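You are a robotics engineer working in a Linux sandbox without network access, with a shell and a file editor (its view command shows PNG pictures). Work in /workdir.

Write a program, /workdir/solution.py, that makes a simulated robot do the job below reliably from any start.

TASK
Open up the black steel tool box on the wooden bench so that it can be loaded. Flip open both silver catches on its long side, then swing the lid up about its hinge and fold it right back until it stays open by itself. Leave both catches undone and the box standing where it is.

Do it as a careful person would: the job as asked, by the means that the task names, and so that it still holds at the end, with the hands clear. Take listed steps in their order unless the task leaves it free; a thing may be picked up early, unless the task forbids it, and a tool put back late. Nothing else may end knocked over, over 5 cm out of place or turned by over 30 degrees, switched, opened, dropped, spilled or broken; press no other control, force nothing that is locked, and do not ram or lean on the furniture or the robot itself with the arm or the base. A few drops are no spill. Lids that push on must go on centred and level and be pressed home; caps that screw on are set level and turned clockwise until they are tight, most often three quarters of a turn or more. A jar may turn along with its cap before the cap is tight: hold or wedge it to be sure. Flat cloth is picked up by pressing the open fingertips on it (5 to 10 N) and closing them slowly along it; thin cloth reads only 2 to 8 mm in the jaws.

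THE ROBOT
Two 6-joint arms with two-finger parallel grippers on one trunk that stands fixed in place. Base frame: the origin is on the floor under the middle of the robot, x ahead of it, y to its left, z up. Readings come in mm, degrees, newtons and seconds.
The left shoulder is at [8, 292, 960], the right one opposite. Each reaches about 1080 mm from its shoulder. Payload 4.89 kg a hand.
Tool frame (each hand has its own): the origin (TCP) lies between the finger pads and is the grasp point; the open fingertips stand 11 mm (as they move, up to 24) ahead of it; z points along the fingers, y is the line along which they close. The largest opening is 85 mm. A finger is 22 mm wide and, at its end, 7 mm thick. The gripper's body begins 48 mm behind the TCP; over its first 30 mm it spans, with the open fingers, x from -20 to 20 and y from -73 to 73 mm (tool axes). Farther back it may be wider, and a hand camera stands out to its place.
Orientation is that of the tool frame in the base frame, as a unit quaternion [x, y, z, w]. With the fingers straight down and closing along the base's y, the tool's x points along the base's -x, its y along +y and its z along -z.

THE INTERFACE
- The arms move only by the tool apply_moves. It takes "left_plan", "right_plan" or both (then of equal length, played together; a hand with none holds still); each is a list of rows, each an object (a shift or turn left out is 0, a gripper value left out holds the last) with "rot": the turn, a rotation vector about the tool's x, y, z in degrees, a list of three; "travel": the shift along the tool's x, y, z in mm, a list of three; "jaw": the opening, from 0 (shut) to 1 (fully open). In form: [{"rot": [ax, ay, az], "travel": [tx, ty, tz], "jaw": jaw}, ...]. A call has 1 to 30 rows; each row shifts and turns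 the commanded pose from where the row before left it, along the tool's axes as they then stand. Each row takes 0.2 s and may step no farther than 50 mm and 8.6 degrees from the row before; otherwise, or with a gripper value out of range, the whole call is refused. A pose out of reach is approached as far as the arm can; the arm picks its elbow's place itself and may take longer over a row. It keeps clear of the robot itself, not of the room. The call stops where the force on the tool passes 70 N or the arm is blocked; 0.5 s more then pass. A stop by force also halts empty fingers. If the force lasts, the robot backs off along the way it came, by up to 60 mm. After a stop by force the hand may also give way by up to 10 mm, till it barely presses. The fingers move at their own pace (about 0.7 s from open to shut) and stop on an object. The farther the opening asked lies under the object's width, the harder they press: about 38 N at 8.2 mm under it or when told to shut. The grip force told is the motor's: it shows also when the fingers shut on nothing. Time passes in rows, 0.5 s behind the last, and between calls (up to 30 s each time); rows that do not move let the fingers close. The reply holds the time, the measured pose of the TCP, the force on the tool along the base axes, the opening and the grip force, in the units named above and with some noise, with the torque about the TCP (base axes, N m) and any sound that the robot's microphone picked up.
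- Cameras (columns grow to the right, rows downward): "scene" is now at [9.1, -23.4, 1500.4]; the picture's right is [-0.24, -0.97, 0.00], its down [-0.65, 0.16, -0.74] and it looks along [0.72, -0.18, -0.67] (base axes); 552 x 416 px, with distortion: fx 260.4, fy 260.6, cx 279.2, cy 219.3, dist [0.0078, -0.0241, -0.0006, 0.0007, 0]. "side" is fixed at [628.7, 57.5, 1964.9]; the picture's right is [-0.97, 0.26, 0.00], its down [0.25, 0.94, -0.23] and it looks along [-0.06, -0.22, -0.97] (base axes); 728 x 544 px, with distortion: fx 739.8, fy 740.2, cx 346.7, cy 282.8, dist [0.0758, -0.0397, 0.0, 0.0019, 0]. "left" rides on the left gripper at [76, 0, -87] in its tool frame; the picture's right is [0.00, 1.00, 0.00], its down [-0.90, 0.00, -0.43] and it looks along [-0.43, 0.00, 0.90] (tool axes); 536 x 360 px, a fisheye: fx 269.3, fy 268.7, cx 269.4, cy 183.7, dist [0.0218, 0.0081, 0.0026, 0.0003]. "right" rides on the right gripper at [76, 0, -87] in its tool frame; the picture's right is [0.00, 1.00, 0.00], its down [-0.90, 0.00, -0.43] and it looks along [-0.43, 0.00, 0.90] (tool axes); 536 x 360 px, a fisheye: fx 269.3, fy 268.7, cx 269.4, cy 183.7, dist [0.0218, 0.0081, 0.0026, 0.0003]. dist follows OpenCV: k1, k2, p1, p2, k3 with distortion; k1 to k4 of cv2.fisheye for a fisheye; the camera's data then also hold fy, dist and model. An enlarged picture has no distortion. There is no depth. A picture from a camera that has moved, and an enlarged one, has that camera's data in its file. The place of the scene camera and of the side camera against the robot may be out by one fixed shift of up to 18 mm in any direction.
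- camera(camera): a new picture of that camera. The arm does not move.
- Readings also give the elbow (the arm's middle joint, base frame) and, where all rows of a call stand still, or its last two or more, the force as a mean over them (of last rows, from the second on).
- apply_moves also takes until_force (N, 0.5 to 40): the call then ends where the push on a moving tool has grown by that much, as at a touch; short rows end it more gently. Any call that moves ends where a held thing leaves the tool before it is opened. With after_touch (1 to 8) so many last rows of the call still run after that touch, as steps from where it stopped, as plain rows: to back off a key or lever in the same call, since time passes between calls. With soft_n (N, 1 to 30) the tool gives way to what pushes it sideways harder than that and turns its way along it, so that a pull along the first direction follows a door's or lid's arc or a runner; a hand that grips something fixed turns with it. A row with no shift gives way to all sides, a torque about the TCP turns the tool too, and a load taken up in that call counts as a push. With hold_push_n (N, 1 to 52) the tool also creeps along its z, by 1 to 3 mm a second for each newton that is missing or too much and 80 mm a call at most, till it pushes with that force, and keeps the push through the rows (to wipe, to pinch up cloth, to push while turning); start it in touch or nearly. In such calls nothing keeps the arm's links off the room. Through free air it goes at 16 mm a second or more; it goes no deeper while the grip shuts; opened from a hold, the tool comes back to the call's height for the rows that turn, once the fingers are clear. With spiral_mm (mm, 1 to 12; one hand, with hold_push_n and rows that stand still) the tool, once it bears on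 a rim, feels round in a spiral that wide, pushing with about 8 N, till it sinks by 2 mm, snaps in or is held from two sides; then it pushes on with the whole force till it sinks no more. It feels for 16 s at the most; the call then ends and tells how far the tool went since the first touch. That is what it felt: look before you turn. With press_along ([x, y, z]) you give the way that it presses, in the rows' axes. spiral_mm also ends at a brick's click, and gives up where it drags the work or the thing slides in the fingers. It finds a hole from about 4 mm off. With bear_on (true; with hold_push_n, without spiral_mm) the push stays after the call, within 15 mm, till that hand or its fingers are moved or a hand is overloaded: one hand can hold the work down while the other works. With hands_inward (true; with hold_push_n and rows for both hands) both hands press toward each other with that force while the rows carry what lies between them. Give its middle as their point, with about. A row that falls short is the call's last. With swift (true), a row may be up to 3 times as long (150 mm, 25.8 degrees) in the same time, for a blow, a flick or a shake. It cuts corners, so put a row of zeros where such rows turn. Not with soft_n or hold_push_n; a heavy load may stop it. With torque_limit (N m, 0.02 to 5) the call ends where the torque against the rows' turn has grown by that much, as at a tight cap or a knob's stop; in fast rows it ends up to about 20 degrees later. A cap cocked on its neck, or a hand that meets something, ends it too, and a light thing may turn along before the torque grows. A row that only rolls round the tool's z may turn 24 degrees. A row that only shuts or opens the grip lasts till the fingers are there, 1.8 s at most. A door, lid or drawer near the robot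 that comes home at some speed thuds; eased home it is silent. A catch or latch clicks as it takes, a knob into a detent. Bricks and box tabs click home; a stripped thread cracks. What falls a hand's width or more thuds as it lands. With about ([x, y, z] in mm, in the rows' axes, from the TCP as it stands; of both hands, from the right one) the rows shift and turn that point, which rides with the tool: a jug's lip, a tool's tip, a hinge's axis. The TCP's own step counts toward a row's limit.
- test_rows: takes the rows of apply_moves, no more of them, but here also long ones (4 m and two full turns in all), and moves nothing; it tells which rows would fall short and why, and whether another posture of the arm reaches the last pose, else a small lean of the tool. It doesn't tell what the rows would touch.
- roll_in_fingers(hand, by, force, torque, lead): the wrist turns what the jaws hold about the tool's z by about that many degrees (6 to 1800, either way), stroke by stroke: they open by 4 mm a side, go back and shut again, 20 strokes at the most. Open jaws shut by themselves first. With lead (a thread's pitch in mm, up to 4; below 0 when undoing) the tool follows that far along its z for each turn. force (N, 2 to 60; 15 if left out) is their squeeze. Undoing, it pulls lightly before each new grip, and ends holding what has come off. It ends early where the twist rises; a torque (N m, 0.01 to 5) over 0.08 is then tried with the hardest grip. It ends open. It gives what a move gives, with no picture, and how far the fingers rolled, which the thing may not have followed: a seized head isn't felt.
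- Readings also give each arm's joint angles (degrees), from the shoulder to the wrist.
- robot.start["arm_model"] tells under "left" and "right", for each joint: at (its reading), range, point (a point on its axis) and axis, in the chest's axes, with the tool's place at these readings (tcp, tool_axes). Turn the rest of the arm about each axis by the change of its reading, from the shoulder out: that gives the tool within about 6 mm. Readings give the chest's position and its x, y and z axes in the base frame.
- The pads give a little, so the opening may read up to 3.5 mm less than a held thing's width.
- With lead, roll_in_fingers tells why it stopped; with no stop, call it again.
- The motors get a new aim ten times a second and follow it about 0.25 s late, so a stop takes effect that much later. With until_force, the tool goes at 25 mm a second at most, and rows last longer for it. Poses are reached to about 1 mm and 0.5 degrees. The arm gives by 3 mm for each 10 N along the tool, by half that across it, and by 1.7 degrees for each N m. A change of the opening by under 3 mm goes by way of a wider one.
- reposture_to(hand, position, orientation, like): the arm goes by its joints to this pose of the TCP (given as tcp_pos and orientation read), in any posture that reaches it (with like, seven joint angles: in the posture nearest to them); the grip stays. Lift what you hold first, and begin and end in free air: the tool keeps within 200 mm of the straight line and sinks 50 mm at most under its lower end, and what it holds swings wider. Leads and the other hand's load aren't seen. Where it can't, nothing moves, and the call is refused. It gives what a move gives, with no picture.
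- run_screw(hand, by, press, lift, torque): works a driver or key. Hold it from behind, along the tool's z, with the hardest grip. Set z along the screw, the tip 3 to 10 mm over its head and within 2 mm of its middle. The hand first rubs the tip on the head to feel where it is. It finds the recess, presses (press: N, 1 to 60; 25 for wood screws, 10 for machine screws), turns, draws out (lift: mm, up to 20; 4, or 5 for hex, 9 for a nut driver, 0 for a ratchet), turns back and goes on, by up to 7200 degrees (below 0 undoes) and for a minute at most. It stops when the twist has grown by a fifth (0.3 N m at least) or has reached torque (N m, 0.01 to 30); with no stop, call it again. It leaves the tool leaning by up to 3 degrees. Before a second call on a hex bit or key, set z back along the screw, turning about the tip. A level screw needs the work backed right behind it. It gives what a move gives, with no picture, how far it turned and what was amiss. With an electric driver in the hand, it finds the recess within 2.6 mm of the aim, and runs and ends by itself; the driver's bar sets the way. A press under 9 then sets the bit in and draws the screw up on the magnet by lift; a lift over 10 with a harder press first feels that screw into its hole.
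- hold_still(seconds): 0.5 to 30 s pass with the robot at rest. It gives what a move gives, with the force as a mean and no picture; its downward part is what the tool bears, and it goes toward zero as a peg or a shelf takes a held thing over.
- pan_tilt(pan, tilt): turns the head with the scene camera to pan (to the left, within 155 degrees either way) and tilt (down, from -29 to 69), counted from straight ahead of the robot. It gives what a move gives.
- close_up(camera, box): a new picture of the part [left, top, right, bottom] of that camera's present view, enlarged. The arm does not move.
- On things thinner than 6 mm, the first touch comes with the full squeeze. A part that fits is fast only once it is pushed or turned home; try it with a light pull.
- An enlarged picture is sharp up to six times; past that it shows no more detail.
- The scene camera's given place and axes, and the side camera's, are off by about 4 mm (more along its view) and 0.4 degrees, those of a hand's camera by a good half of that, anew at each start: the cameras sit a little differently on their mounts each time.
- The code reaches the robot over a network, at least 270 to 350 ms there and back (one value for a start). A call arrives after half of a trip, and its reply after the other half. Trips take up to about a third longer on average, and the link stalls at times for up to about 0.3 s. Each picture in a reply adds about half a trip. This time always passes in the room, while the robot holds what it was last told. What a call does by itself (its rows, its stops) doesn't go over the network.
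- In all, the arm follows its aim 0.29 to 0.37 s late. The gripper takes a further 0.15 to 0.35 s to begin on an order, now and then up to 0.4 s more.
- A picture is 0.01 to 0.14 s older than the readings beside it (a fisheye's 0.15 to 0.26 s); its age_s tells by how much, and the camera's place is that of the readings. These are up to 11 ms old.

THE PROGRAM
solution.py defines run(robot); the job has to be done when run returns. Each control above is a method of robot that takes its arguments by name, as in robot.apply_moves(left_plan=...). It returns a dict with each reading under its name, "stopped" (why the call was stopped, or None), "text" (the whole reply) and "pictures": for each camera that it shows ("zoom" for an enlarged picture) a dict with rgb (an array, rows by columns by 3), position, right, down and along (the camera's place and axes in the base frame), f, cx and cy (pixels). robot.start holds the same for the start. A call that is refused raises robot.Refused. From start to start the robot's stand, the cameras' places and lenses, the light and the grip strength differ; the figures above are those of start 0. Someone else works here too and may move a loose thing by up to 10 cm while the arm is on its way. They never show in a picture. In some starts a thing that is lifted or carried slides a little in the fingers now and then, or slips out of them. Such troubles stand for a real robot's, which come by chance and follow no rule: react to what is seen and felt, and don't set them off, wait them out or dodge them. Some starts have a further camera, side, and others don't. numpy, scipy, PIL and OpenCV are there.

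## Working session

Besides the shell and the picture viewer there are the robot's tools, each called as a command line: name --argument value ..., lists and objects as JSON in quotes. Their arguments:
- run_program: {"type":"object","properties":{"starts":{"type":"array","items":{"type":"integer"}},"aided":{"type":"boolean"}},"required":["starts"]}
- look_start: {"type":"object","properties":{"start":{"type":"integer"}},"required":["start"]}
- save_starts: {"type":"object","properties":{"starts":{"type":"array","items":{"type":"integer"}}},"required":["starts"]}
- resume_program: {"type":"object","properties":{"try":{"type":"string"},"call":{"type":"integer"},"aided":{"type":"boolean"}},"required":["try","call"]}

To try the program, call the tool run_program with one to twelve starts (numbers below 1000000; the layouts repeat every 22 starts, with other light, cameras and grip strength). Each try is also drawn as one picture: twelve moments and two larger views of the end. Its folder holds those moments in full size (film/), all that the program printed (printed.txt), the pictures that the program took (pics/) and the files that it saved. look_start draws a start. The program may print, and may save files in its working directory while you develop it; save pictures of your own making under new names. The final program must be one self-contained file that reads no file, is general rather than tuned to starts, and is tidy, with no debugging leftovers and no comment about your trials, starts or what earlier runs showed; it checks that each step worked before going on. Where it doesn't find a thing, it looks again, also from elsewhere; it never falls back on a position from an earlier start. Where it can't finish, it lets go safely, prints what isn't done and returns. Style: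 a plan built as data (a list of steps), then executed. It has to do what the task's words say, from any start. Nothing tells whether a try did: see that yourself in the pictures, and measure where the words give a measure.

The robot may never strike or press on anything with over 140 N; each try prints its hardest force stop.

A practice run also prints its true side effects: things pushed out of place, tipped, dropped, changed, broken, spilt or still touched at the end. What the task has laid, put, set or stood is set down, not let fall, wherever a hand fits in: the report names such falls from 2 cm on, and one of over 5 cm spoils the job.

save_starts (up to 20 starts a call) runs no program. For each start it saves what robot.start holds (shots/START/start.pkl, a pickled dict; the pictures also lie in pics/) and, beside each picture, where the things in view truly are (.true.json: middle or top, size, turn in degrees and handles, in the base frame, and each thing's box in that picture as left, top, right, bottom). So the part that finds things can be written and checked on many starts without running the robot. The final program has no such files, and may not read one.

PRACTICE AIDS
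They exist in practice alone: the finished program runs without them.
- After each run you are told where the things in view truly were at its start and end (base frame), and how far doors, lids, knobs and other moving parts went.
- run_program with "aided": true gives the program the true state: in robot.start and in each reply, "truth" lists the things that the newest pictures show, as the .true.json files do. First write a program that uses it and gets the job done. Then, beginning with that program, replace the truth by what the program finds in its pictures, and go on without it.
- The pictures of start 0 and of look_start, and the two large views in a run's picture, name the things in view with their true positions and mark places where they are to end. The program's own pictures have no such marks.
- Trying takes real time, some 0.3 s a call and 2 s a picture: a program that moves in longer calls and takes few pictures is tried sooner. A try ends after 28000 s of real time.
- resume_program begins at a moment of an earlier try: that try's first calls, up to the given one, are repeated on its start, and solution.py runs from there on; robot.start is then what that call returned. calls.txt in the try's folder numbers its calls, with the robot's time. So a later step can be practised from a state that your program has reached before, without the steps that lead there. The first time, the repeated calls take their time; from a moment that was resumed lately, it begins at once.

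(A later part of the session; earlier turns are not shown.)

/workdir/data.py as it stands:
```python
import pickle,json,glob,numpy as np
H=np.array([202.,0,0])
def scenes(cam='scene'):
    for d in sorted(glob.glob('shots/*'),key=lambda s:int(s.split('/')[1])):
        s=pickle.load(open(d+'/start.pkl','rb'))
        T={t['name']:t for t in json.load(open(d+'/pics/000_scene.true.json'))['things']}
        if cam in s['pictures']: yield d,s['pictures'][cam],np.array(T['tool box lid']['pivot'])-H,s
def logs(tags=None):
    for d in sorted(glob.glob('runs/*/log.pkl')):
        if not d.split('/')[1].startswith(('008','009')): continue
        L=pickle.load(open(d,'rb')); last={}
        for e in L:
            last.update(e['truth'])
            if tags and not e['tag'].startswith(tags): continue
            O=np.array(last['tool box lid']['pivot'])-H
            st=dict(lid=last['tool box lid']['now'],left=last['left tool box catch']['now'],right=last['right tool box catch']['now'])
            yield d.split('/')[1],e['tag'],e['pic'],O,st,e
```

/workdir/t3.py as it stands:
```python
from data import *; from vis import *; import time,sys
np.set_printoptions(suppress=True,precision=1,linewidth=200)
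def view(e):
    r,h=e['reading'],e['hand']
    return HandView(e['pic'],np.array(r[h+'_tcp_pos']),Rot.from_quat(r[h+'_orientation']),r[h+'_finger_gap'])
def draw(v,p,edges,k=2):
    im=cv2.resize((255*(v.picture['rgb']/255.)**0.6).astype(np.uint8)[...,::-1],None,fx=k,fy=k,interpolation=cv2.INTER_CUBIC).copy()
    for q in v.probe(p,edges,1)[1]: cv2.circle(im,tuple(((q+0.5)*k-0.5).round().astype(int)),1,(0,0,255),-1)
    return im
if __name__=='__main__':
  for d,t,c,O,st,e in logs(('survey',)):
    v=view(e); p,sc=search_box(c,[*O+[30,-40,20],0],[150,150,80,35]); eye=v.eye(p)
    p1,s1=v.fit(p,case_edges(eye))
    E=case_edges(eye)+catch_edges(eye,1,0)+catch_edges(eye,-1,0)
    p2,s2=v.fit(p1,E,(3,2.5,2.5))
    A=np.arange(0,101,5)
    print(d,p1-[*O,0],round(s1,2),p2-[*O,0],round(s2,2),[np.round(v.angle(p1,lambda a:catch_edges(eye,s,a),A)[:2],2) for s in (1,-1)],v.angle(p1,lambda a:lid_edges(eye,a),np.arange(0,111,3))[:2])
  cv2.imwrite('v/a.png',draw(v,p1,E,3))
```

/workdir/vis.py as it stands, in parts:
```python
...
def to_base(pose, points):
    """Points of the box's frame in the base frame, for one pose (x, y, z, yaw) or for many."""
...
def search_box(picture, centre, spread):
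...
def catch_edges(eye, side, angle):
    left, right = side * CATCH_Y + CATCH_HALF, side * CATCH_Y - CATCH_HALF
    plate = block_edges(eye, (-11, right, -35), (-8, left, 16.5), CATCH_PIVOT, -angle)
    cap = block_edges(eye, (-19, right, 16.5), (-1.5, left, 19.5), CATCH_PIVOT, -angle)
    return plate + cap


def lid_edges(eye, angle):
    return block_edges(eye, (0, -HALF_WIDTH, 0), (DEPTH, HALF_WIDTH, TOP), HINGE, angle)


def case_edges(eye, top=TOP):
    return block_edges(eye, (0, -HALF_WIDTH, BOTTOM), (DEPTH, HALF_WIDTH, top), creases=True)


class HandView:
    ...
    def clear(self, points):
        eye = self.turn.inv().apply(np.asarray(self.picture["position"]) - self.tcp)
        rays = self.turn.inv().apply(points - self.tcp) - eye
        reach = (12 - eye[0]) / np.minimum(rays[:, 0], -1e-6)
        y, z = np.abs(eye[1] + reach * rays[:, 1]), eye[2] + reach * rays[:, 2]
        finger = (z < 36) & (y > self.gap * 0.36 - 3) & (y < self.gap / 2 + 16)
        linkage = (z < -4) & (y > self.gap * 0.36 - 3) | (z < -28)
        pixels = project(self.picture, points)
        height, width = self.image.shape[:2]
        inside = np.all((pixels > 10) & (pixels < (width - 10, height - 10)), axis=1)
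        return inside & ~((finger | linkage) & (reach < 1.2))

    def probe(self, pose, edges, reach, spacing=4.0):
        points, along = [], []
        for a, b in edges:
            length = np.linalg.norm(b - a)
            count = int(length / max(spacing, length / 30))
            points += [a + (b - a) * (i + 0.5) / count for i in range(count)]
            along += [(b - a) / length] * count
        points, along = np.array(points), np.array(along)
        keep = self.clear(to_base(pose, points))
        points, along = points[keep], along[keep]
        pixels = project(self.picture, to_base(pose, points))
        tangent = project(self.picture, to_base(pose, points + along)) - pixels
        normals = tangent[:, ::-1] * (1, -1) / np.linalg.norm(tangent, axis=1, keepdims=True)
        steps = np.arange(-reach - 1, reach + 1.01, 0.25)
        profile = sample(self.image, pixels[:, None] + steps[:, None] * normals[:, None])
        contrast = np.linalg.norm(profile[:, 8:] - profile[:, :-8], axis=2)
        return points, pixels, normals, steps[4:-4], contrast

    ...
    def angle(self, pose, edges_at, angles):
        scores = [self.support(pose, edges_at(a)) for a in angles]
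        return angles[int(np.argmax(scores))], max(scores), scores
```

View /workdir/v/a.png

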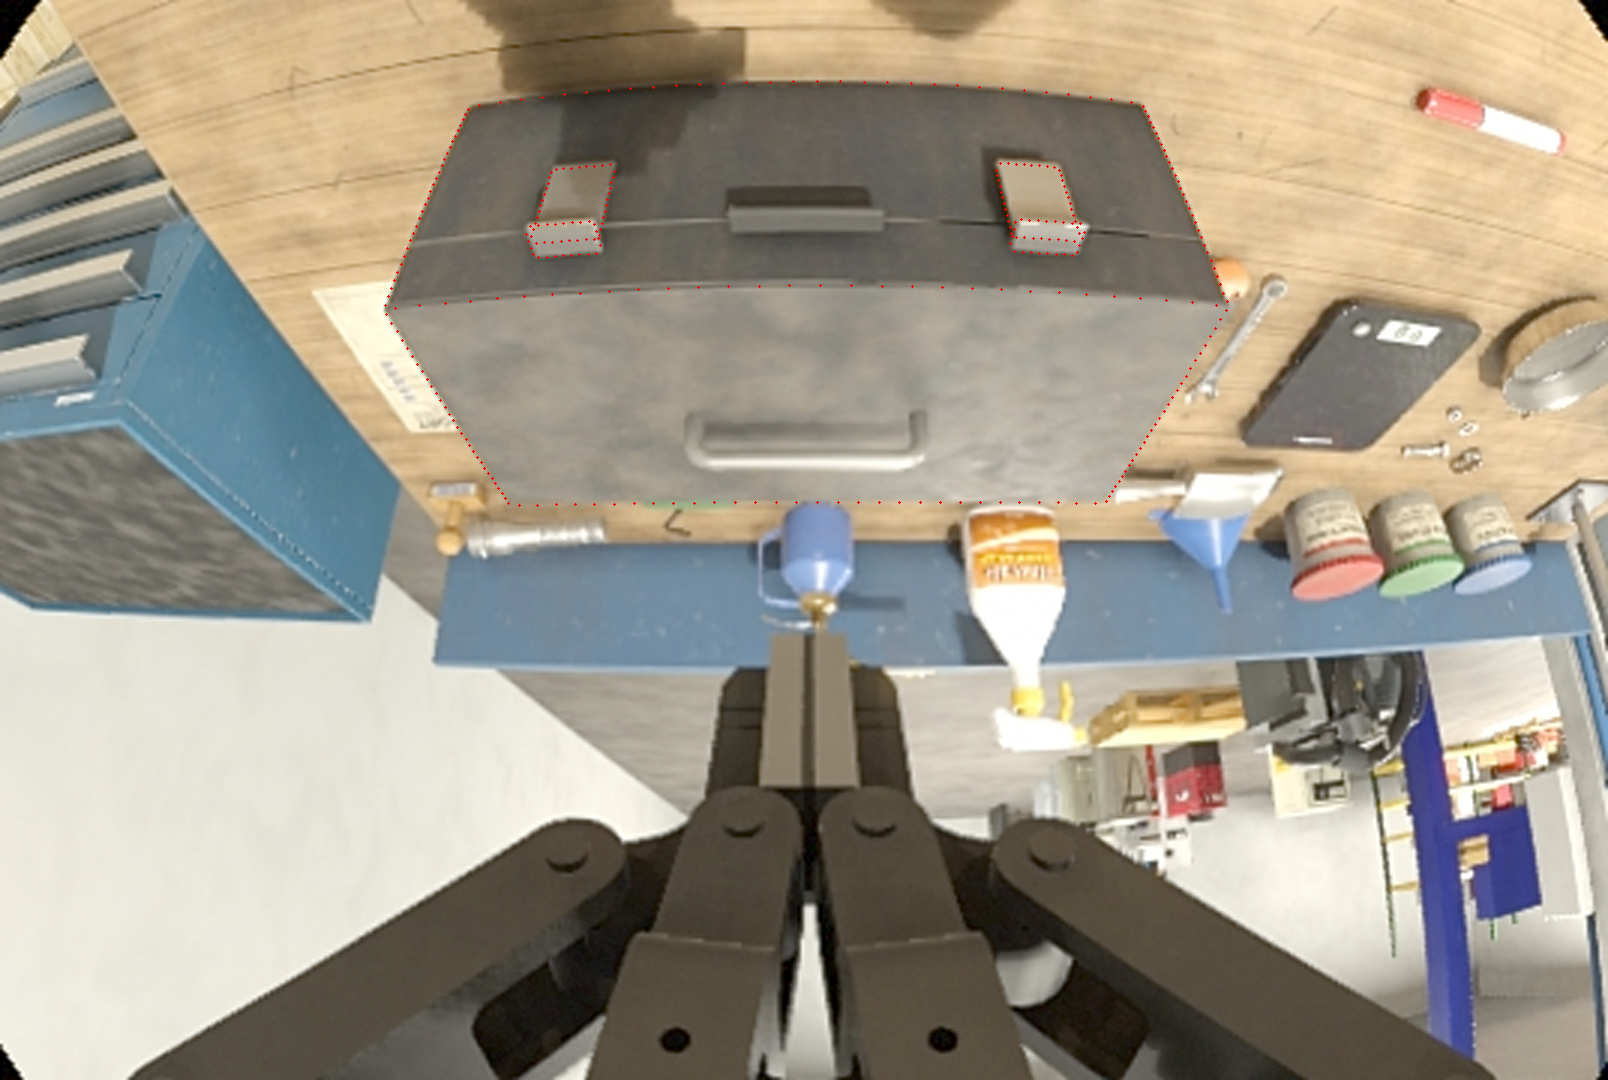

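```bash
cd /workdir && cat > t4.py <<'EOF'
from t3 import *
A=np.arange(0,101,5); ims=[]
for d,t,c,O,st,e in logs(('survey','hover','opened','liphover','final')):
    v=view(e)
    if t=='survey':
        p,sc=search_box(c,[*O+[30,-40,20],0],[150,150,80,35]); eye=v.eye(p); p0,s1=v.fit(p,case_edges(eye)); print(d,p0-[*O,0]); continue
    eye=v.eye(p0)
    E=case_edges(eye,TOP if st['lid']<10 else 0)
    p1,s1=v.fit(p0,E)
    E2=E+catch_edges(eye,1,st['left'])+catch_edges(eye,-1,st['right'])
    p2,s2=v.fit(p0,E2)
    print('   %-9s'%t,p1-[*O,0],round(s1,2),p2-[*O,0],round(s2,2),[(round(st[n]),*np.round(v.angle(p1,lambda a:catch_edges(eye,s,a),A)[:2],2).tolist()) for s,n in ((1,'left'),(-1,'right'))],np.round(v.angle(p1,lambda a:lid_edges(eye,a),np.arange(0,111,3))[:2],2) if t=='final' else '')
    if d=='009_start23': ims.append(draw(v,p2,E2+(lid_edges(eye,105) if t=='final' else []),1.5))
cv2.imwrite('v/a.png',np.vstack([np.hstack(ims[i:i+2]) for i in range(0,6,2)]))
EOF
python3 t4.py
```

```text
008_start0 [ 1.3 -1.7  1.8  0.5]Traceback (most recent call last):
  File "/workdir/t4.py", line 12, in <module>
    print('   %-9s'%t,p1-[*O,0],round(s1,2),p2-[*O,0],round(s2,2),[(round(st[n]),*np.round(v.angle(p1,lambda a:catch_edges(eye,s,a),A)[:2],2).tolist()) for s,n in ((1,'left'),(-1,'right'))],np.round(v.angle(p1,lambda a:lid_edges(eye,a),np.arange(0,111,3))[:2],2) if t=='final' else '')
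                                                                                           ~~~~~~~^^^^^^^^^^^^^^^^^^^^^^^^^^^^^^^^^^^^
  File "/workdir/vis.py", line 182, in angle
    scores = [self.support(pose, edges_at(a)) for a in angles]
              ~~~~~~~~~~~~^^^^^^^^^^^^^^^^^^^
  File "/workdir/vis.py", line 178, in support
    contrast = self.probe(pose, edges, 0.75)[4]
               ~~~~~~~~~~^^^^^^^^^^^^^^^^^^^
  File "/workdir/vis.py", line 158, in probe
    profile = sample(self.image, pixels[:, None] + steps[:, None] * normals[:, None])
  File "/workdir/vis.py", line 54, in sample
    return cv2.remap(image, pixels[..., 0], pixels[..., 1], cv2.INTER_LINEAR, borderValue=(outside,) * 3)
           ~~~~~~~~~^^^^^^^^^^^^^^^^^^^^^^^^^^^^^^^^^^^^^^^^^^^^^^^^^^^^^^^^^^^^^^^^^^^^^^^^^^^^^^^^^^^^^
cv2.error: OpenCV(4.12.0) /io/opencv/modules/imgproc/src/imgwarp.cpp:1703: error: (-215:Assertion failed) !_map1.empty() in function 'remap'
```

View /workdir/v/a.png

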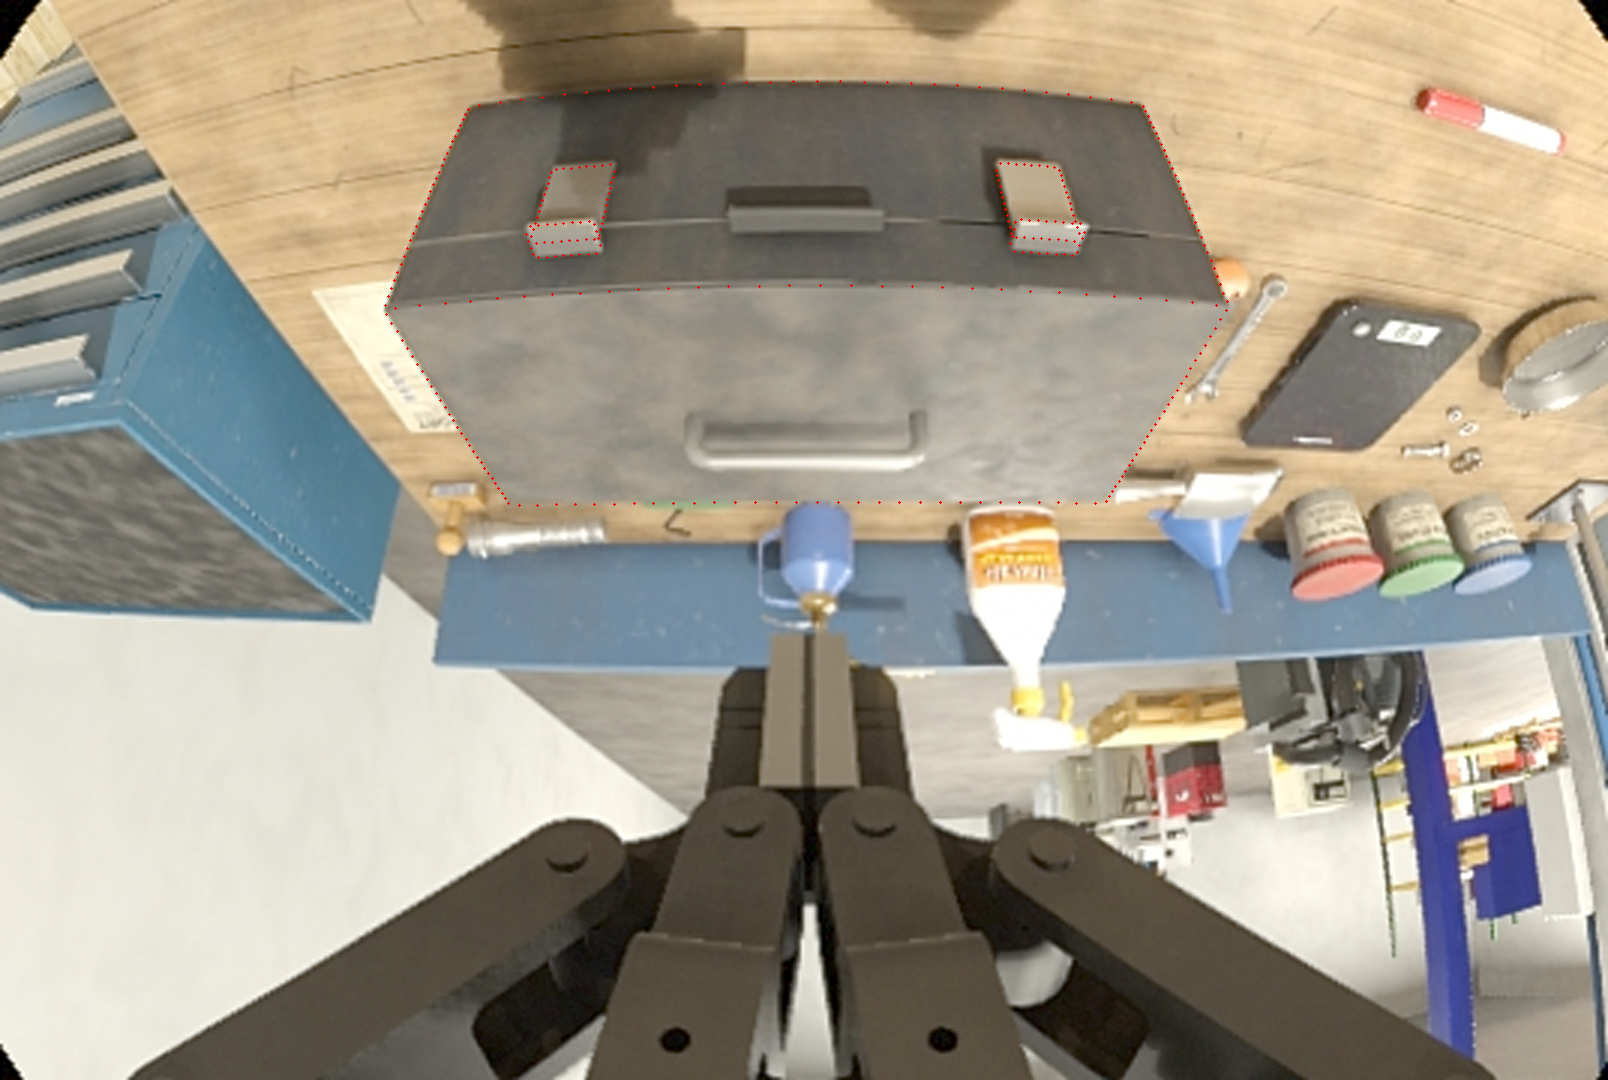

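```bash
cd /workdir && python3 - <<'EOF'
s=open('vis.py').read()
s=s.replace("""        keep = self.clear(to_base(pose, points))
""","""        keep = self.clear(to_base(pose, points))
        if keep.sum() < 8:
            return None
""")
s=s.replace("""        contrast = self.probe(pose, edges, 0.75)[4]
        return np.tanh(contrast.max(1) / 30).mean() if len(contrast) else 0.0""","""        probed = self.probe(pose, edges, 0.75)
        return np.tanh(probed[4].max(1) / 30).mean() if probed else 0.0""")
open('vis.py','w').write(s)
EOF
python3 t4.py
```

```text
008_start0 [ 1.3 -1.7  1.8  0.5]
   hover1    [ 1.8 -1.1  1.3  0.4] 0.97 [0.7 0.9 1.2 0.4] 0.97 [(0, 0.0, 0.77), (0, 50.0, 0.34)] 
   opened1   [ 4.   0.7  0.7 -0.4] 0.94 [0.5 1.2 2.  0.6] 0.79 [(98, 100.0, 0.65), (0, 55.0, 0.35)] 
   hover-1   [ 0.  -1.1  1.7  0.3] 0.88 [0.1 0.8 0.6 0.1] 0.75 [(98, 95.0, 0.71), (0, 0.0, 0.78)] 
   opened-1  [ 1.4 -2.1  1.3  0.9] 0.82 [0.7 1.3 2.7 0.9] 0.7 [(98, 95.0, 0.67), (100, 0.0, 0.37)] 
   liphover  [-1.2 -3.4  1.5  0.2] 1.0 [-3.2 -2.8  1.5 -0.5] 0.8 [(98, 95.0, 0.65), (100, 0.0, 0.0)] 
   final     [ 1.7 -2.1 -2.2  0.5] 0.94 [ 1.8 -1.8 -2.1  0.3] 0.84 [(98, 95.0, 0.84), (100, 100.0, 0.68)] [108.    0.9]
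008_start1 [ 0.1 -5.4  1.3  0.2]
   hover-1   [ 0.2 -3.8  0.   0.1] 1.0 [ 0.1 -3.8 -0.4 -0. ] 1.0 [(0, 55.0, 0.36), (0, 0.0, 0.99)] 
   opened-1  [ 0.2 -4.   0.6  0.1] 0.97 [ 0.2 -3.9  0.5  0. ] 0.82 [(0, 55.0, 0.36), (100, 100.0, 0.72)] 
   hover1    [ 1.3 -4.3  0.8 -0. ] 0.88 [-0.6 -3.6  1.2  0.5] 0.76 [(0, 10.0, 0.97), (100, 100.0, 0.78)] 
   opened1   [ 0.9 -4.7  1.1  0.1] 0.91 [-0.2 -3.7  1.3  0.2] 0.72 [(88, 90.0, 0.64), (100, 100.0, 0.8)] 
   liphover  [-2.7  1.8  5.   0.3] 0.94 [-3.   1.1  4.9  0.5] 0.85 [(88, 0.0, 0.0), (100, 100.0, 0.75)] 
   final     [ 0.7 -6.1 -2.   0.5] 0.93 [ 0.7 -5.6 -1.8  0.3] 0.83 [(88, 85.0, 0.83), (100, 100.0, 0.81)] [108.    0.8]
009_start10 [ 0.9 -4.2  0.9 -0.2]
   hover-1   [ 1.5 -3.7 -1.2 -0.1] 0.97 [ 1.  -3.  -1.  -0.4] 0.98 [(0, 55.0, 0.38), (0, 5.0, 0.98)] 
   opened-1  [ 3.6 -6.5 -1.2  1. ] 1.0 [ 1.  -3.  -0.6 -0.4] 0.75 [(0, 60.0, 0.33), (96, 80.0, 0.35)] 
   hover1    [ 0.5 -3.9  0.2 -0.2] 0.91 [-2.4 -2.6  1.6  0.5] 0.83 [(0, 5.0, 0.94), (96, 95.0, 0.79)] 
   opened1   [ 0.2 -4.3  0.5 -0. ] 0.86 [-1.2 -2.7  2.   0.2] 0.71 [(94, 100.0, 0.6), (96, 95.0, 0.79)] 
   liphover  [-1.3  2.9  4.5  0. ] 0.98 [-1.5  1.4  4.4  0.5] 0.72 [(94, 0.0, 0.0), (96, 100.0, 0.7)] 
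   final     [ 1.7 -5.  -3.1 -0.1] 0.94 [ 1.8 -4.7 -2.9 -0.2] 0.88 [(94, 95.0, 0.9), (96, 95.0, 0.73)] [108.    0.8]
009_start11 [-3.6 -2.6 -1.1  0.1]
   hover-1   [-2.8 -1.   0.3  0.2] 0.94 [-3.4 -0.4  0.1 -0.1] 0.94 [(0, 55.0, 0.39), (0, 5.0, 0.96)] 
   opened-1  [-1.7 -2.2  0.5  0.7] 0.97 [-3.2 -0.3  0.4 -0.1] 0.73 [(0, 55.0, 0.38), (96, 100.0, 0.49)] 
   hover1    [-2.4 -1.9  0.7  0.4] 0.88 [-3.7 -0.3  2.3  0.5] 0.82 [(0, 0.0, 0.78), (96, 95.0, 0.72)] 
   opened1   [-1.9 -1.6  0.2  0.2] 0.84 [-3.3 -0.1  1.7  0.4] 0.69 [(95, 100.0, 0.57), (96, 95.0, 0.72)] 
   liphover  [-5.9 -0.2  3.6  0.4] 0.92 [-5.8 -0.5  3.4  0.4] 0.81 [(95, 0.0, 0.0), (96, 100.0, 0.73)] 
   final     [-2.5 -3.3 -5.3  0.4] 0.91 [-2.5 -2.9 -5.2  0.2] 0.82 [(96, 95.0, 0.9), (96, 95.0, 0.68)] [108.    0.8]
009_start13 [ 3.1  0.3 -2.4 -0. ]
   hover-1   [ 2.1  0.6 -2.8 -0. ] 0.97 [ 0.1  0.5 -1.8 -0.6] 0.92 [(0, 55.0, 0.38), (0, 10.0, 0.96)] 
   opened-1  [ 4.9 -1.5 -3.3  1.1] 0.94 [ 4.2  1.  -3.3  0.5] 0.7 [(0, 100.0, 0.31), (93, 100.0, 0.49)] 
   hover1    [ 1.7 -0.2 -2.8  0.1] 0.85 [ 0.3  0.6 -2.   0.4] 0.85 [(0, 5.0, 0.95), (93, 95.0, 0.71)] 
   opened1   [ 2.3  0.5 -3.3 -0.1] 0.82 [ 0.7  1.2 -2.1  0.2] 0.74 [(93, 95.0, 0.58), (93, 90.0, 0.74)] 
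   liphover  [ 1.9  1.7 -0.2 -0.3] 0.95 [ 0.8  0.8 -0.2  0.3] 0.81 [(93, 0.0, 0.0), (93, 95.0, 0.75)] 
   final     [ 4.   0.3 -6.2  0.1] 0.91 [ 3.8  1.4 -5.2 -0.3] 0.85 [(94, 95.0, 0.88), (93, 90.0, 0.6)] [108.    0.8]
009_start2 [ 3.8 -1.7  0.7  0.3]
   hover1    [ 3.4 -1.  -0.5  0.2] 0.91 [0.1 0.5 1.2 0.9] 0.97 [(0, 10.0, 0.88), (0, 55.0, 0.28)] 
   opened1   [ 5.2  0.  -0.5 -0.5] 0.84 [ 5.  -0.1  0.8 -0.5] 0.75 [(96, 100.0, 0.7), (0, 55.0, 0.28)] 
   hover-1   [ 2.  -1.9 -0.9  0.5] 0.88 [-0.2  0.2  0.5 -0.2] 0.77 [(96, 95.0, 0.64), (0, 0.0, 0.62)] 
   opened-1  [ 4.2 -3.  -0.7  1.2] 0.71 [4.3 0.4 0.8 0.7] 0.62 [(96, 90.0, 0.58), (95, 95.0, 0.36)] 
   liphover  [ 1.6 -4.8  1.7  0.2] 1.0 [-1.2 -3.9  1.8 -0.9] 0.77 [(96, 95.0, 0.68), (95, 0.0, 0.0)] 
   final     [ 4.8 -3.2 -3.7  0.5] 0.95 [ 4.5 -1.6 -2.1 -0. ] 0.88 [(96, 95.0, 0.82), (96, 95.0, 0.7)] [108.    0.8]
009_start23 [ 0.2 -1.1  2.3  0.1]
   hover-1   [1.9 0.2 1.8 0.1] 0.97 [ 0.4  0.2  2.5 -0.3] 0.95 [(0, 55.0, 0.37), (0, 10.0, 0.97)] 
   opened-1  [ 3.6 -2.1  2.2  1.1] 0.91 [ 0.7  0.7  2.8 -0.2] 0.82 [(0, 55.0, 0.35), (97, 60.0, 0.45)] 
   hover1    [ 1.9 -0.6  2.9  0.2] 0.91 [-0.2  0.4  3.9  0.7] 0.83 [(0, 10.0, 0.93), (97, 95.0, 0.76)] 
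   opened1   [ 1.2 -1.2  3.2  0.4] 0.91 [-0.4  0.6  4.5  0.6] 0.73 [(96, 100.0, 0.5), (97, 95.0, 0.72)] 
   liphover  [-4.6  4.4  2.9  0.3] 0.89 [-4.6  3.8  2.7  0.5] 0.75 [(96, 0.0, 0.0), (97, 100.0, 0.75)] 
   final     [ 1.1 -1.8 -1.4  0.3] 0.95 [ 1.3 -1.6 -1.2  0.2] 0.85 [(96, 95.0, 0.83), (98, 95.0, 0.65)] [108.    0.8]
009_start3 [ 0.9  1.6 -1.4  0.1]
   hover1    [ 0.3  1.8 -2.2 -0.1] 0.94 [-0.3  1.2 -2.3  0.2] 0.99 [(0, 5.0, 0.97), (0, 50.0, 0.31)] 
   opened1   [ 2.3  3.9 -2.8 -0.9] 0.97 [-0.   1.3 -2.2  0.2] 0.81 [(93, 100.0, 0.42), (0, 55.0, 0.27)] 
   hover-1   [-0.2  2.3 -1.4 -0.2] 0.91 [-1.   1.1 -0.7 -0.2] 0.78 [(93, 90.0, 0.74), (0, 5.0, 0.96)] 
   opened-1  [ 0.3  2.5 -0.7 -0.1] 0.74 [-1.1  1.  -0.4 -0.2] 0.75 [(93, 90.0, 0.71), (92, 95.0, 0.74)] 
   liphover  [-0.8 -0.7  3.   0.1] 0.99 [-4.   1.   3.  -1.2] 0.83 [(93, 95.0, 0.74), (92, 0.0, 0.0)] 
   final     [ 1.8  0.9 -5.8  0.3] 0.94 [ 1.8  0.9 -5.6  0.2] 0.87 [(94, 95.0, 0.87), (93, 90.0, 0.62)] [108.    0.8]
009_start4 [-0.1  0.4  0.8 -0. ]
   hover-1   [ 0.   0.7  1.4 -0.1] 0.94 [-1.9  0.4  2.3 -0.6] 0.92 [(0, 55.0, 0.45), (0, 10.0, 0.98)] 
   opened-1  [ 2.6 -1.   1.1  0.9] 0.82 [-1.2  0.4  1.6 -0.4] 0.81 [(0, 55.0, 0.37), (93, 75.0, 0.53)] 
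   hover1    [-0.5 -0.3  1.4 -0.1] 0.85 [-2.1  0.5  2.2  0.2] 0.85 [(0, 10.0, 0.95), (93, 90.0, 0.67)] 
   opened1   [-1.   0.1  1.3 -0.2] 0.82 [-2.7  1.1  2.7 -0. ] 0.72 [(92, 95.0, 0.59), (93, 95.0, 0.71)] 
   liphover  [-4.2  2.3  0.3 -0.2] 0.94 [-4.5  0.8  0.1  0.2] 0.83 [(92, 0.0, 0.0), (93, 95.0, 0.74)] 
   final     [-0.6  0.3 -2.6 -0.1] 0.92 [-0.7  0.4 -2.5 -0.1] 0.84 [(92, 95.0, 0.9), (93, 90.0, 0.62)] [108.    0.8]
009_start5 [-2.  -1.   1.3  0.2]
   hover1    [-1.2 -1.4  2.5  0.3] 0.94 [-3.5  0.2  3.8  0.8] 0.96 [(0, 5.0, 0.89), (0, 55.0, 0.36)] 
   opened1   [ 1.   4.1 -5.3 -1.4] 0.89 [-2.9  0.7  3.6  0.3] 0.74 [(94, 95.0, 0.33), (0, 50.0, 0.27)] 
   hover-1   [-2.1  1.8  1.5 -0.1] 0.77 [-3.   0.6  2.1 -0.2] 0.73 [(94, 90.0, 0.71), (0, 0.0, 0.96)] 
   opened-1  [-2.1  0.   2.1  0.1] 0.74 [-2.8  0.4  2.1 -0.2] 0.64 [(95, 90.0, 0.68), (96, 100.0, 0.8)] 
   liphover  [-3.9 -2.6  2.4  0.3] 0.99 [-7.9 -2.2  2.6 -1. ] 0.74 [(95, 90.0, 0.69), (96, 0.0, 0.0)] 
   final     [-1.5 -1.4 -2.3  0.3] 0.95 [-1.4 -1.2 -1.9  0.3] 0.86 [(95, 95.0, 0.85), (96, 95.0, 0.69)] [108.    0.9]
009_start6 [ 0.5 -0.1 -0.1 -0.1]
   hover1    [ 0.6 -0.1 -0.8 -0.1] 0.97 [ 0.2  0.1 -1.1  0. ] 0.98 [(0, 0.0, 0.99), (0, 50.0, 0.36)] 
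   opened1   [ 2.7  1.1 -0.  -0.9] 0.94 [ 0.2  0.2 -0.3  0. ] 0.72 [(95, 95.0, 0.52), (0, 55.0, 0.31)] 
   hover-1   [ 0.3 -0.1 -0.4 -0.3] 0.85 [ 0.2  0.2 -0.2 -0.3] 0.77 [(95, 90.0, 0.68), (0, 0.0, 0.99)] 
   opened-1  [ 0.8 -0.2 -0.1 -0.1] 0.82 [ 0.3  0.1 -0.2 -0.2] 0.72 [(95, 90.0, 0.67), (95, 95.0, 0.83)] 
   liphover  [-0.3 -1.2  2.2 -0. ] 0.99 [-0.4  1.1  2.   0.4] 0.74 [(95, 95.0, 0.81), (95, 0.0, 0.0)] 
   final     [ 1.3 -0.6 -3.7  0.2] 0.93 [ 0.8  0.5 -2.7 -0.2] 0.85 [(95, 95.0, 0.86), (95, 90.0, 0.61)] [108.    0.8]
009_start7 [-5.5 -1.1  0.7 -0.1]
   hover-1   [-3.1 -1.   2.7 -0.3] 1.0 [-3.2 -1.5  2.7 -0.3] 1.0 [(0, 60.0, 0.42), (0, 0.0, 0.98)] 
   opened-1  [-1.3 -3.1  3.   0.6] 0.97 [-3.4 -0.9  3.  -0.3] 0.76 [(0, 60.0, 0.43), (96, 60.0, 0.43)] 
   hover1    [-3.7 -1.8  2.7 -0.1] 0.8 [-4.5 -0.9  3.1  0.1] 0.82 [(0, 5.0, 0.95), (96, 95.0, 0.76)] 
   opened1   [-3.  -1.   2.3 -0.3] 0.8 [-4.6 -0.7  4.  -0. ] 0.72 [(95, 100.0, 0.57), (96, 95.0, 0.73)] 
   liphover  [-5.9  1.5  2.7 -0.4] 1.0 [-6.  -0.   2.6 -0.3] 0.86 [(95, 0.0, 0.0), (96, 95.0, 0.7)] 
   final     [-5.  -1.4 -3.4  0.1] 0.93 [-5.  -1.4 -3.3  0.1] 0.88 [(95, 95.0, 0.9), (96, 95.0, 0.78)] [108.    0.8]
009_start8 [ 2.5 -0.6 -0.8 -0.1]
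   hover-1   [ 1.7 -0.6 -1.4 -0.3] 0.85 [-0.5 -1.4 -0.4 -0.8] 0.82 [(0, 55.0, 0.42), (0, 10.0, 0.94)] 
   opened-1  [ 3.9 -2.  -1.6  0.5] 0.91 [ 0.6 -1.5 -0.8 -0.6] 0.79 [(0, 55.0, 0.33), (96, 95.0, 0.57)] 
   hover1    [ 1.1 -1.4 -0.9 -0. ] 0.86 [-0.7 -1.3 -0.5  0.4] 0.87 [(0, 10.0, 0.93), (96, 95.0, 0.72)] 
   opened1   [ 0.9 -1.4 -1.  -0. ] 0.86 [ 0.3 -1.2 -0.4  0. ] 0.79 [(94, 100.0, 0.59), (96, 95.0, 0.74)] 
   liphover  [-0.3  2.5  1.9  0.2] 1.0 [-0.7  1.4  1.7  0.6] 0.8 [(94, 0.0, 0.0), (96, 95.0, 0.72)] 
   final     [ 3.5 -1.4 -5.2  0.2] 0.94 [ 3.4 -1.4 -4.9  0.1] 0.88 [(94, 95.0, 0.88), (96, 95.0, 0.62)] [108.    0.8]
009_start9 [-3.6 -1.2  1.2  0.3]
   hover-1   [-2.7  0.3  2.5  0.2] 1.0 [-3.5 -0.1  2.5 -0. ] 0.98 [(0, 60.0, 0.37), (0, 5.0, 0.99)] 
   opened-1  [-1.5 -2.1  3.   0.9] 0.95 [-3.1 -0.2  2.2  0.1] 0.78 [(0, 60.0, 0.37), (96, 55.0, 0.51)] 
   hover1    [-1.6 -0.7  1.9  0.3] 0.91 [-2.3 -0.1  2.1  0.4] 0.83 [(0, 5.0, 0.98), (96, 95.0, 0.76)] 
   opened1   [-1.4 -0.9  1.9  0.3] 0.82 [-2.2 -0.1  2.3  0.4] 0.74 [(96, 100.0, 0.73), (96, 95.0, 0.78)] 
   liphover  [-5.8  0.3  2.3  0.2] 0.96 [-6.2 -0.1  2.3  0.4] 0.86 [(96, 0.0, 0.0), (96, 95.0, 0.74)] 
   final     [-2.8 -2.2 -3.   0.5] 0.9 [-2.7 -1.6 -2.5  0.3] 0.87 [(97, 100.0, 0.87), (96, 95.0, 0.72)] [108.    0.9]
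```

View /workdir/v/a.png

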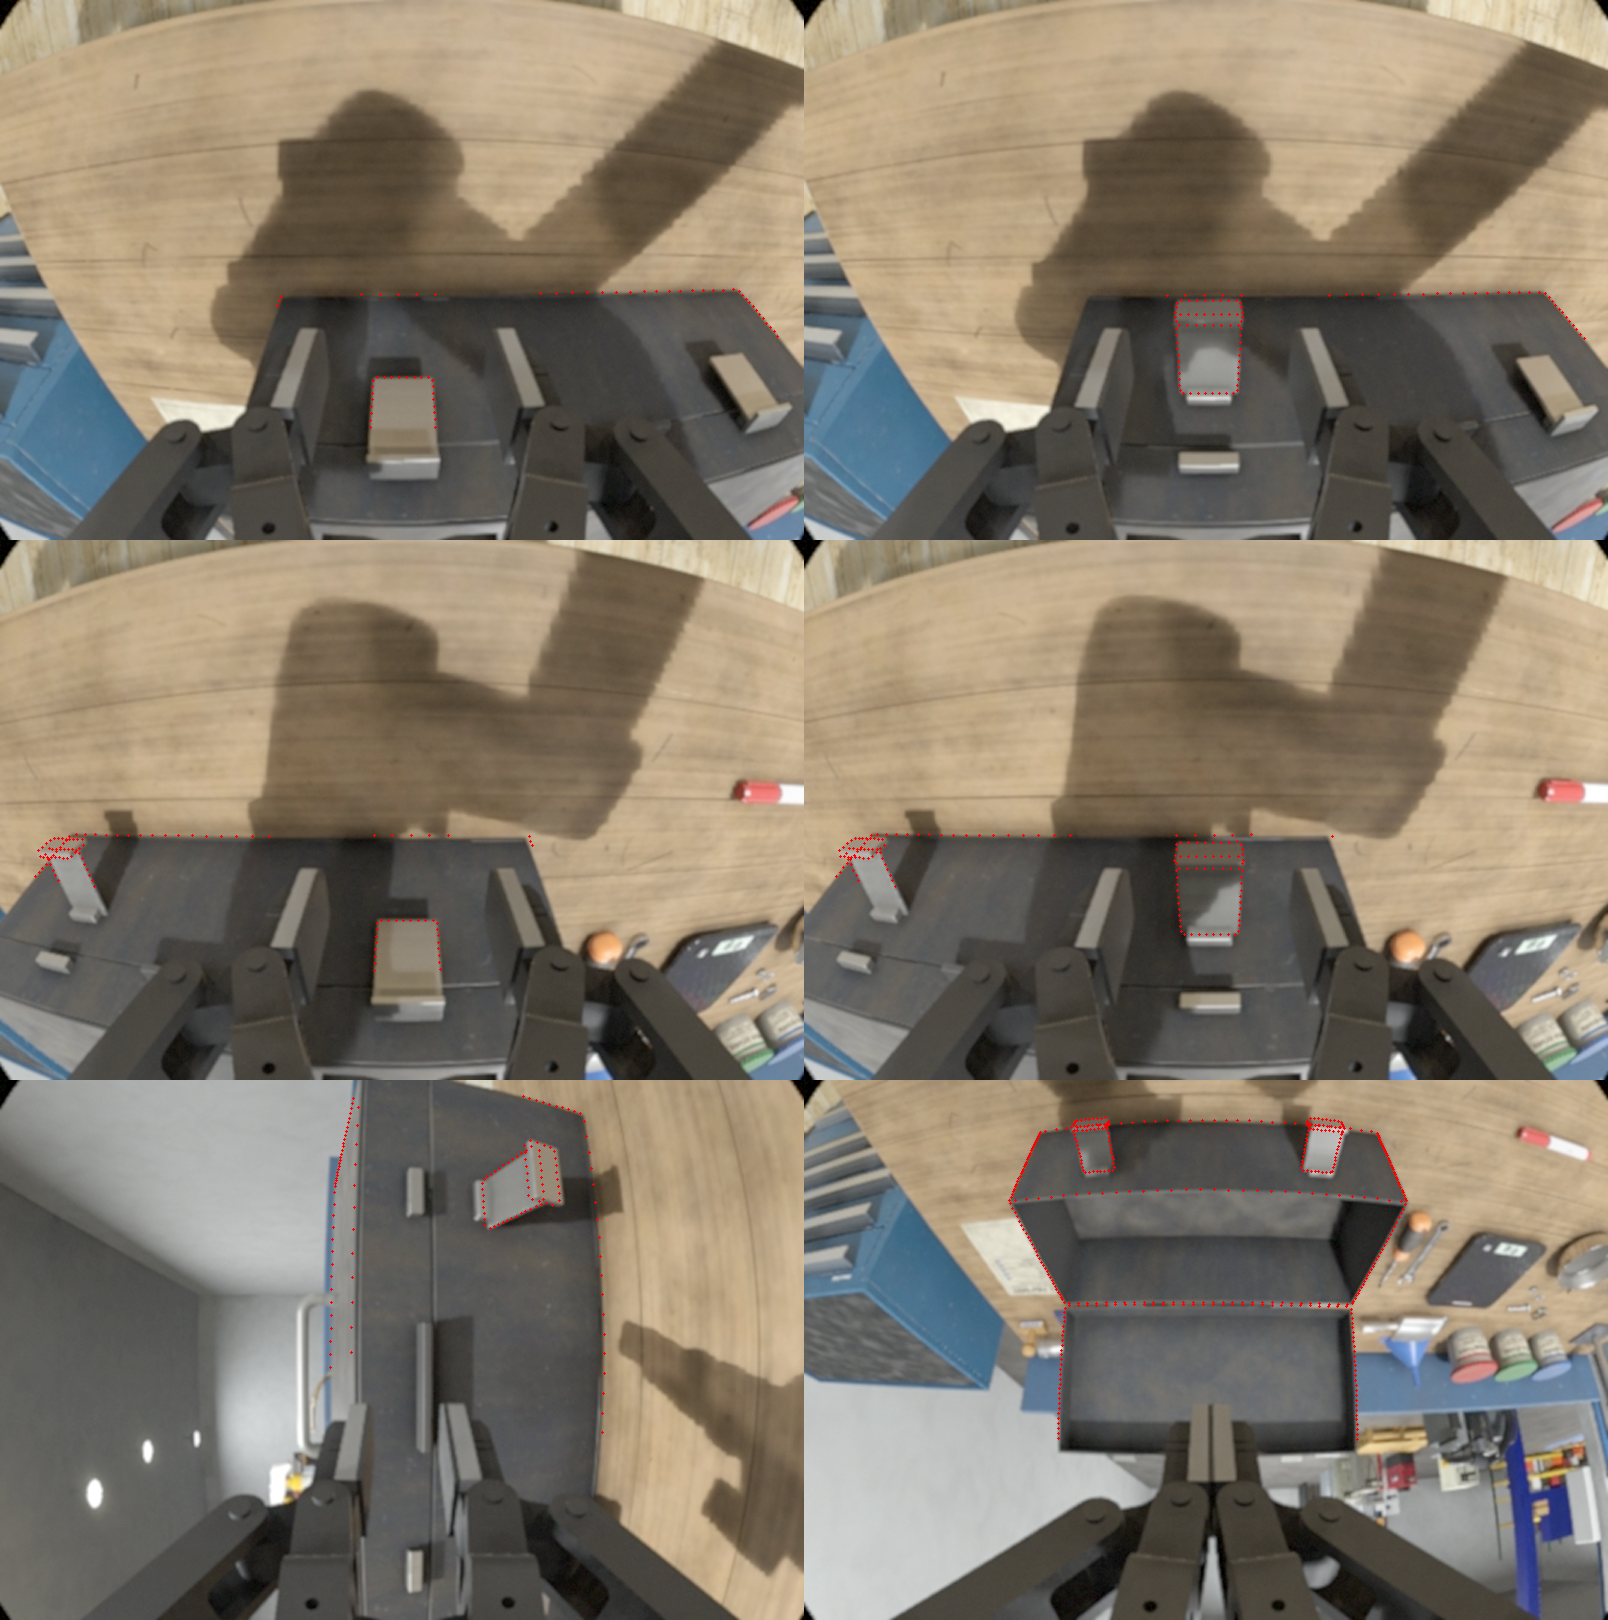

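```bash
cd /workdir && python3 - <<'EOF'
s=open('vis.py').read()
s=s.replace("""        finger = (z < 36) & (y > self.gap * 0.36 - 3) & (y < self.gap / 2 + 16)
        linkage = (z < -4) & (y > self.gap * 0.36 - 3) | (z < -28)
""","""        beside = y - self.gap / 2
        finger = (y > self.gap * 0.36 - 3) & (z < np.interp(beside, [10, 13, 28, 70], [28, 0, -8, -48]))
        linkage = z < -44
""")
open('vis.py','w').write(s)
EOF
cat > t5.py <<'EOF'
from t3 import *
ims=[]
for d,t,c,O,st,e in logs(('survey','hover1','lifted','liphover')):
    if d!='009_start2': continue
    v=view(e); u,w=np.meshgrid(np.arange(536),np.arange(360)); a=(u-c['cx'])/c['f']; b=(w-c['cy'])/c['fy']; th=np.hypot(a,b)+1e-9
    t_=th.copy(); k=c['dist']
    for _ in range(8): t_=th/(1+k[0]*t_**2+k[1]*t_**4+k[2]*t_**6+k[3]*t_**8)
    ray=(np.sin(t_)*a/th)[...,None]*c['right']+(np.sin(t_)*b/th)[...,None]*c['down']+np.cos(t_)[...,None]*c['along']
    m=v.clear((c['position']+300*ray).reshape(-1,3)).reshape(360,536)
    im=(255*(c['rgb']/255.)**0.5).astype(np.uint8)[...,::-1].copy(); im[~m,2]=np.minimum(im[~m,2].astype(int)+70,255); ims.append(im)
cv2.imwrite('v/a.png',np.vstack([np.hstack(ims[i:i+2]) for i in range(0,4,2)]))
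EOF
python3 t5.py
```

```text
(no output)
```

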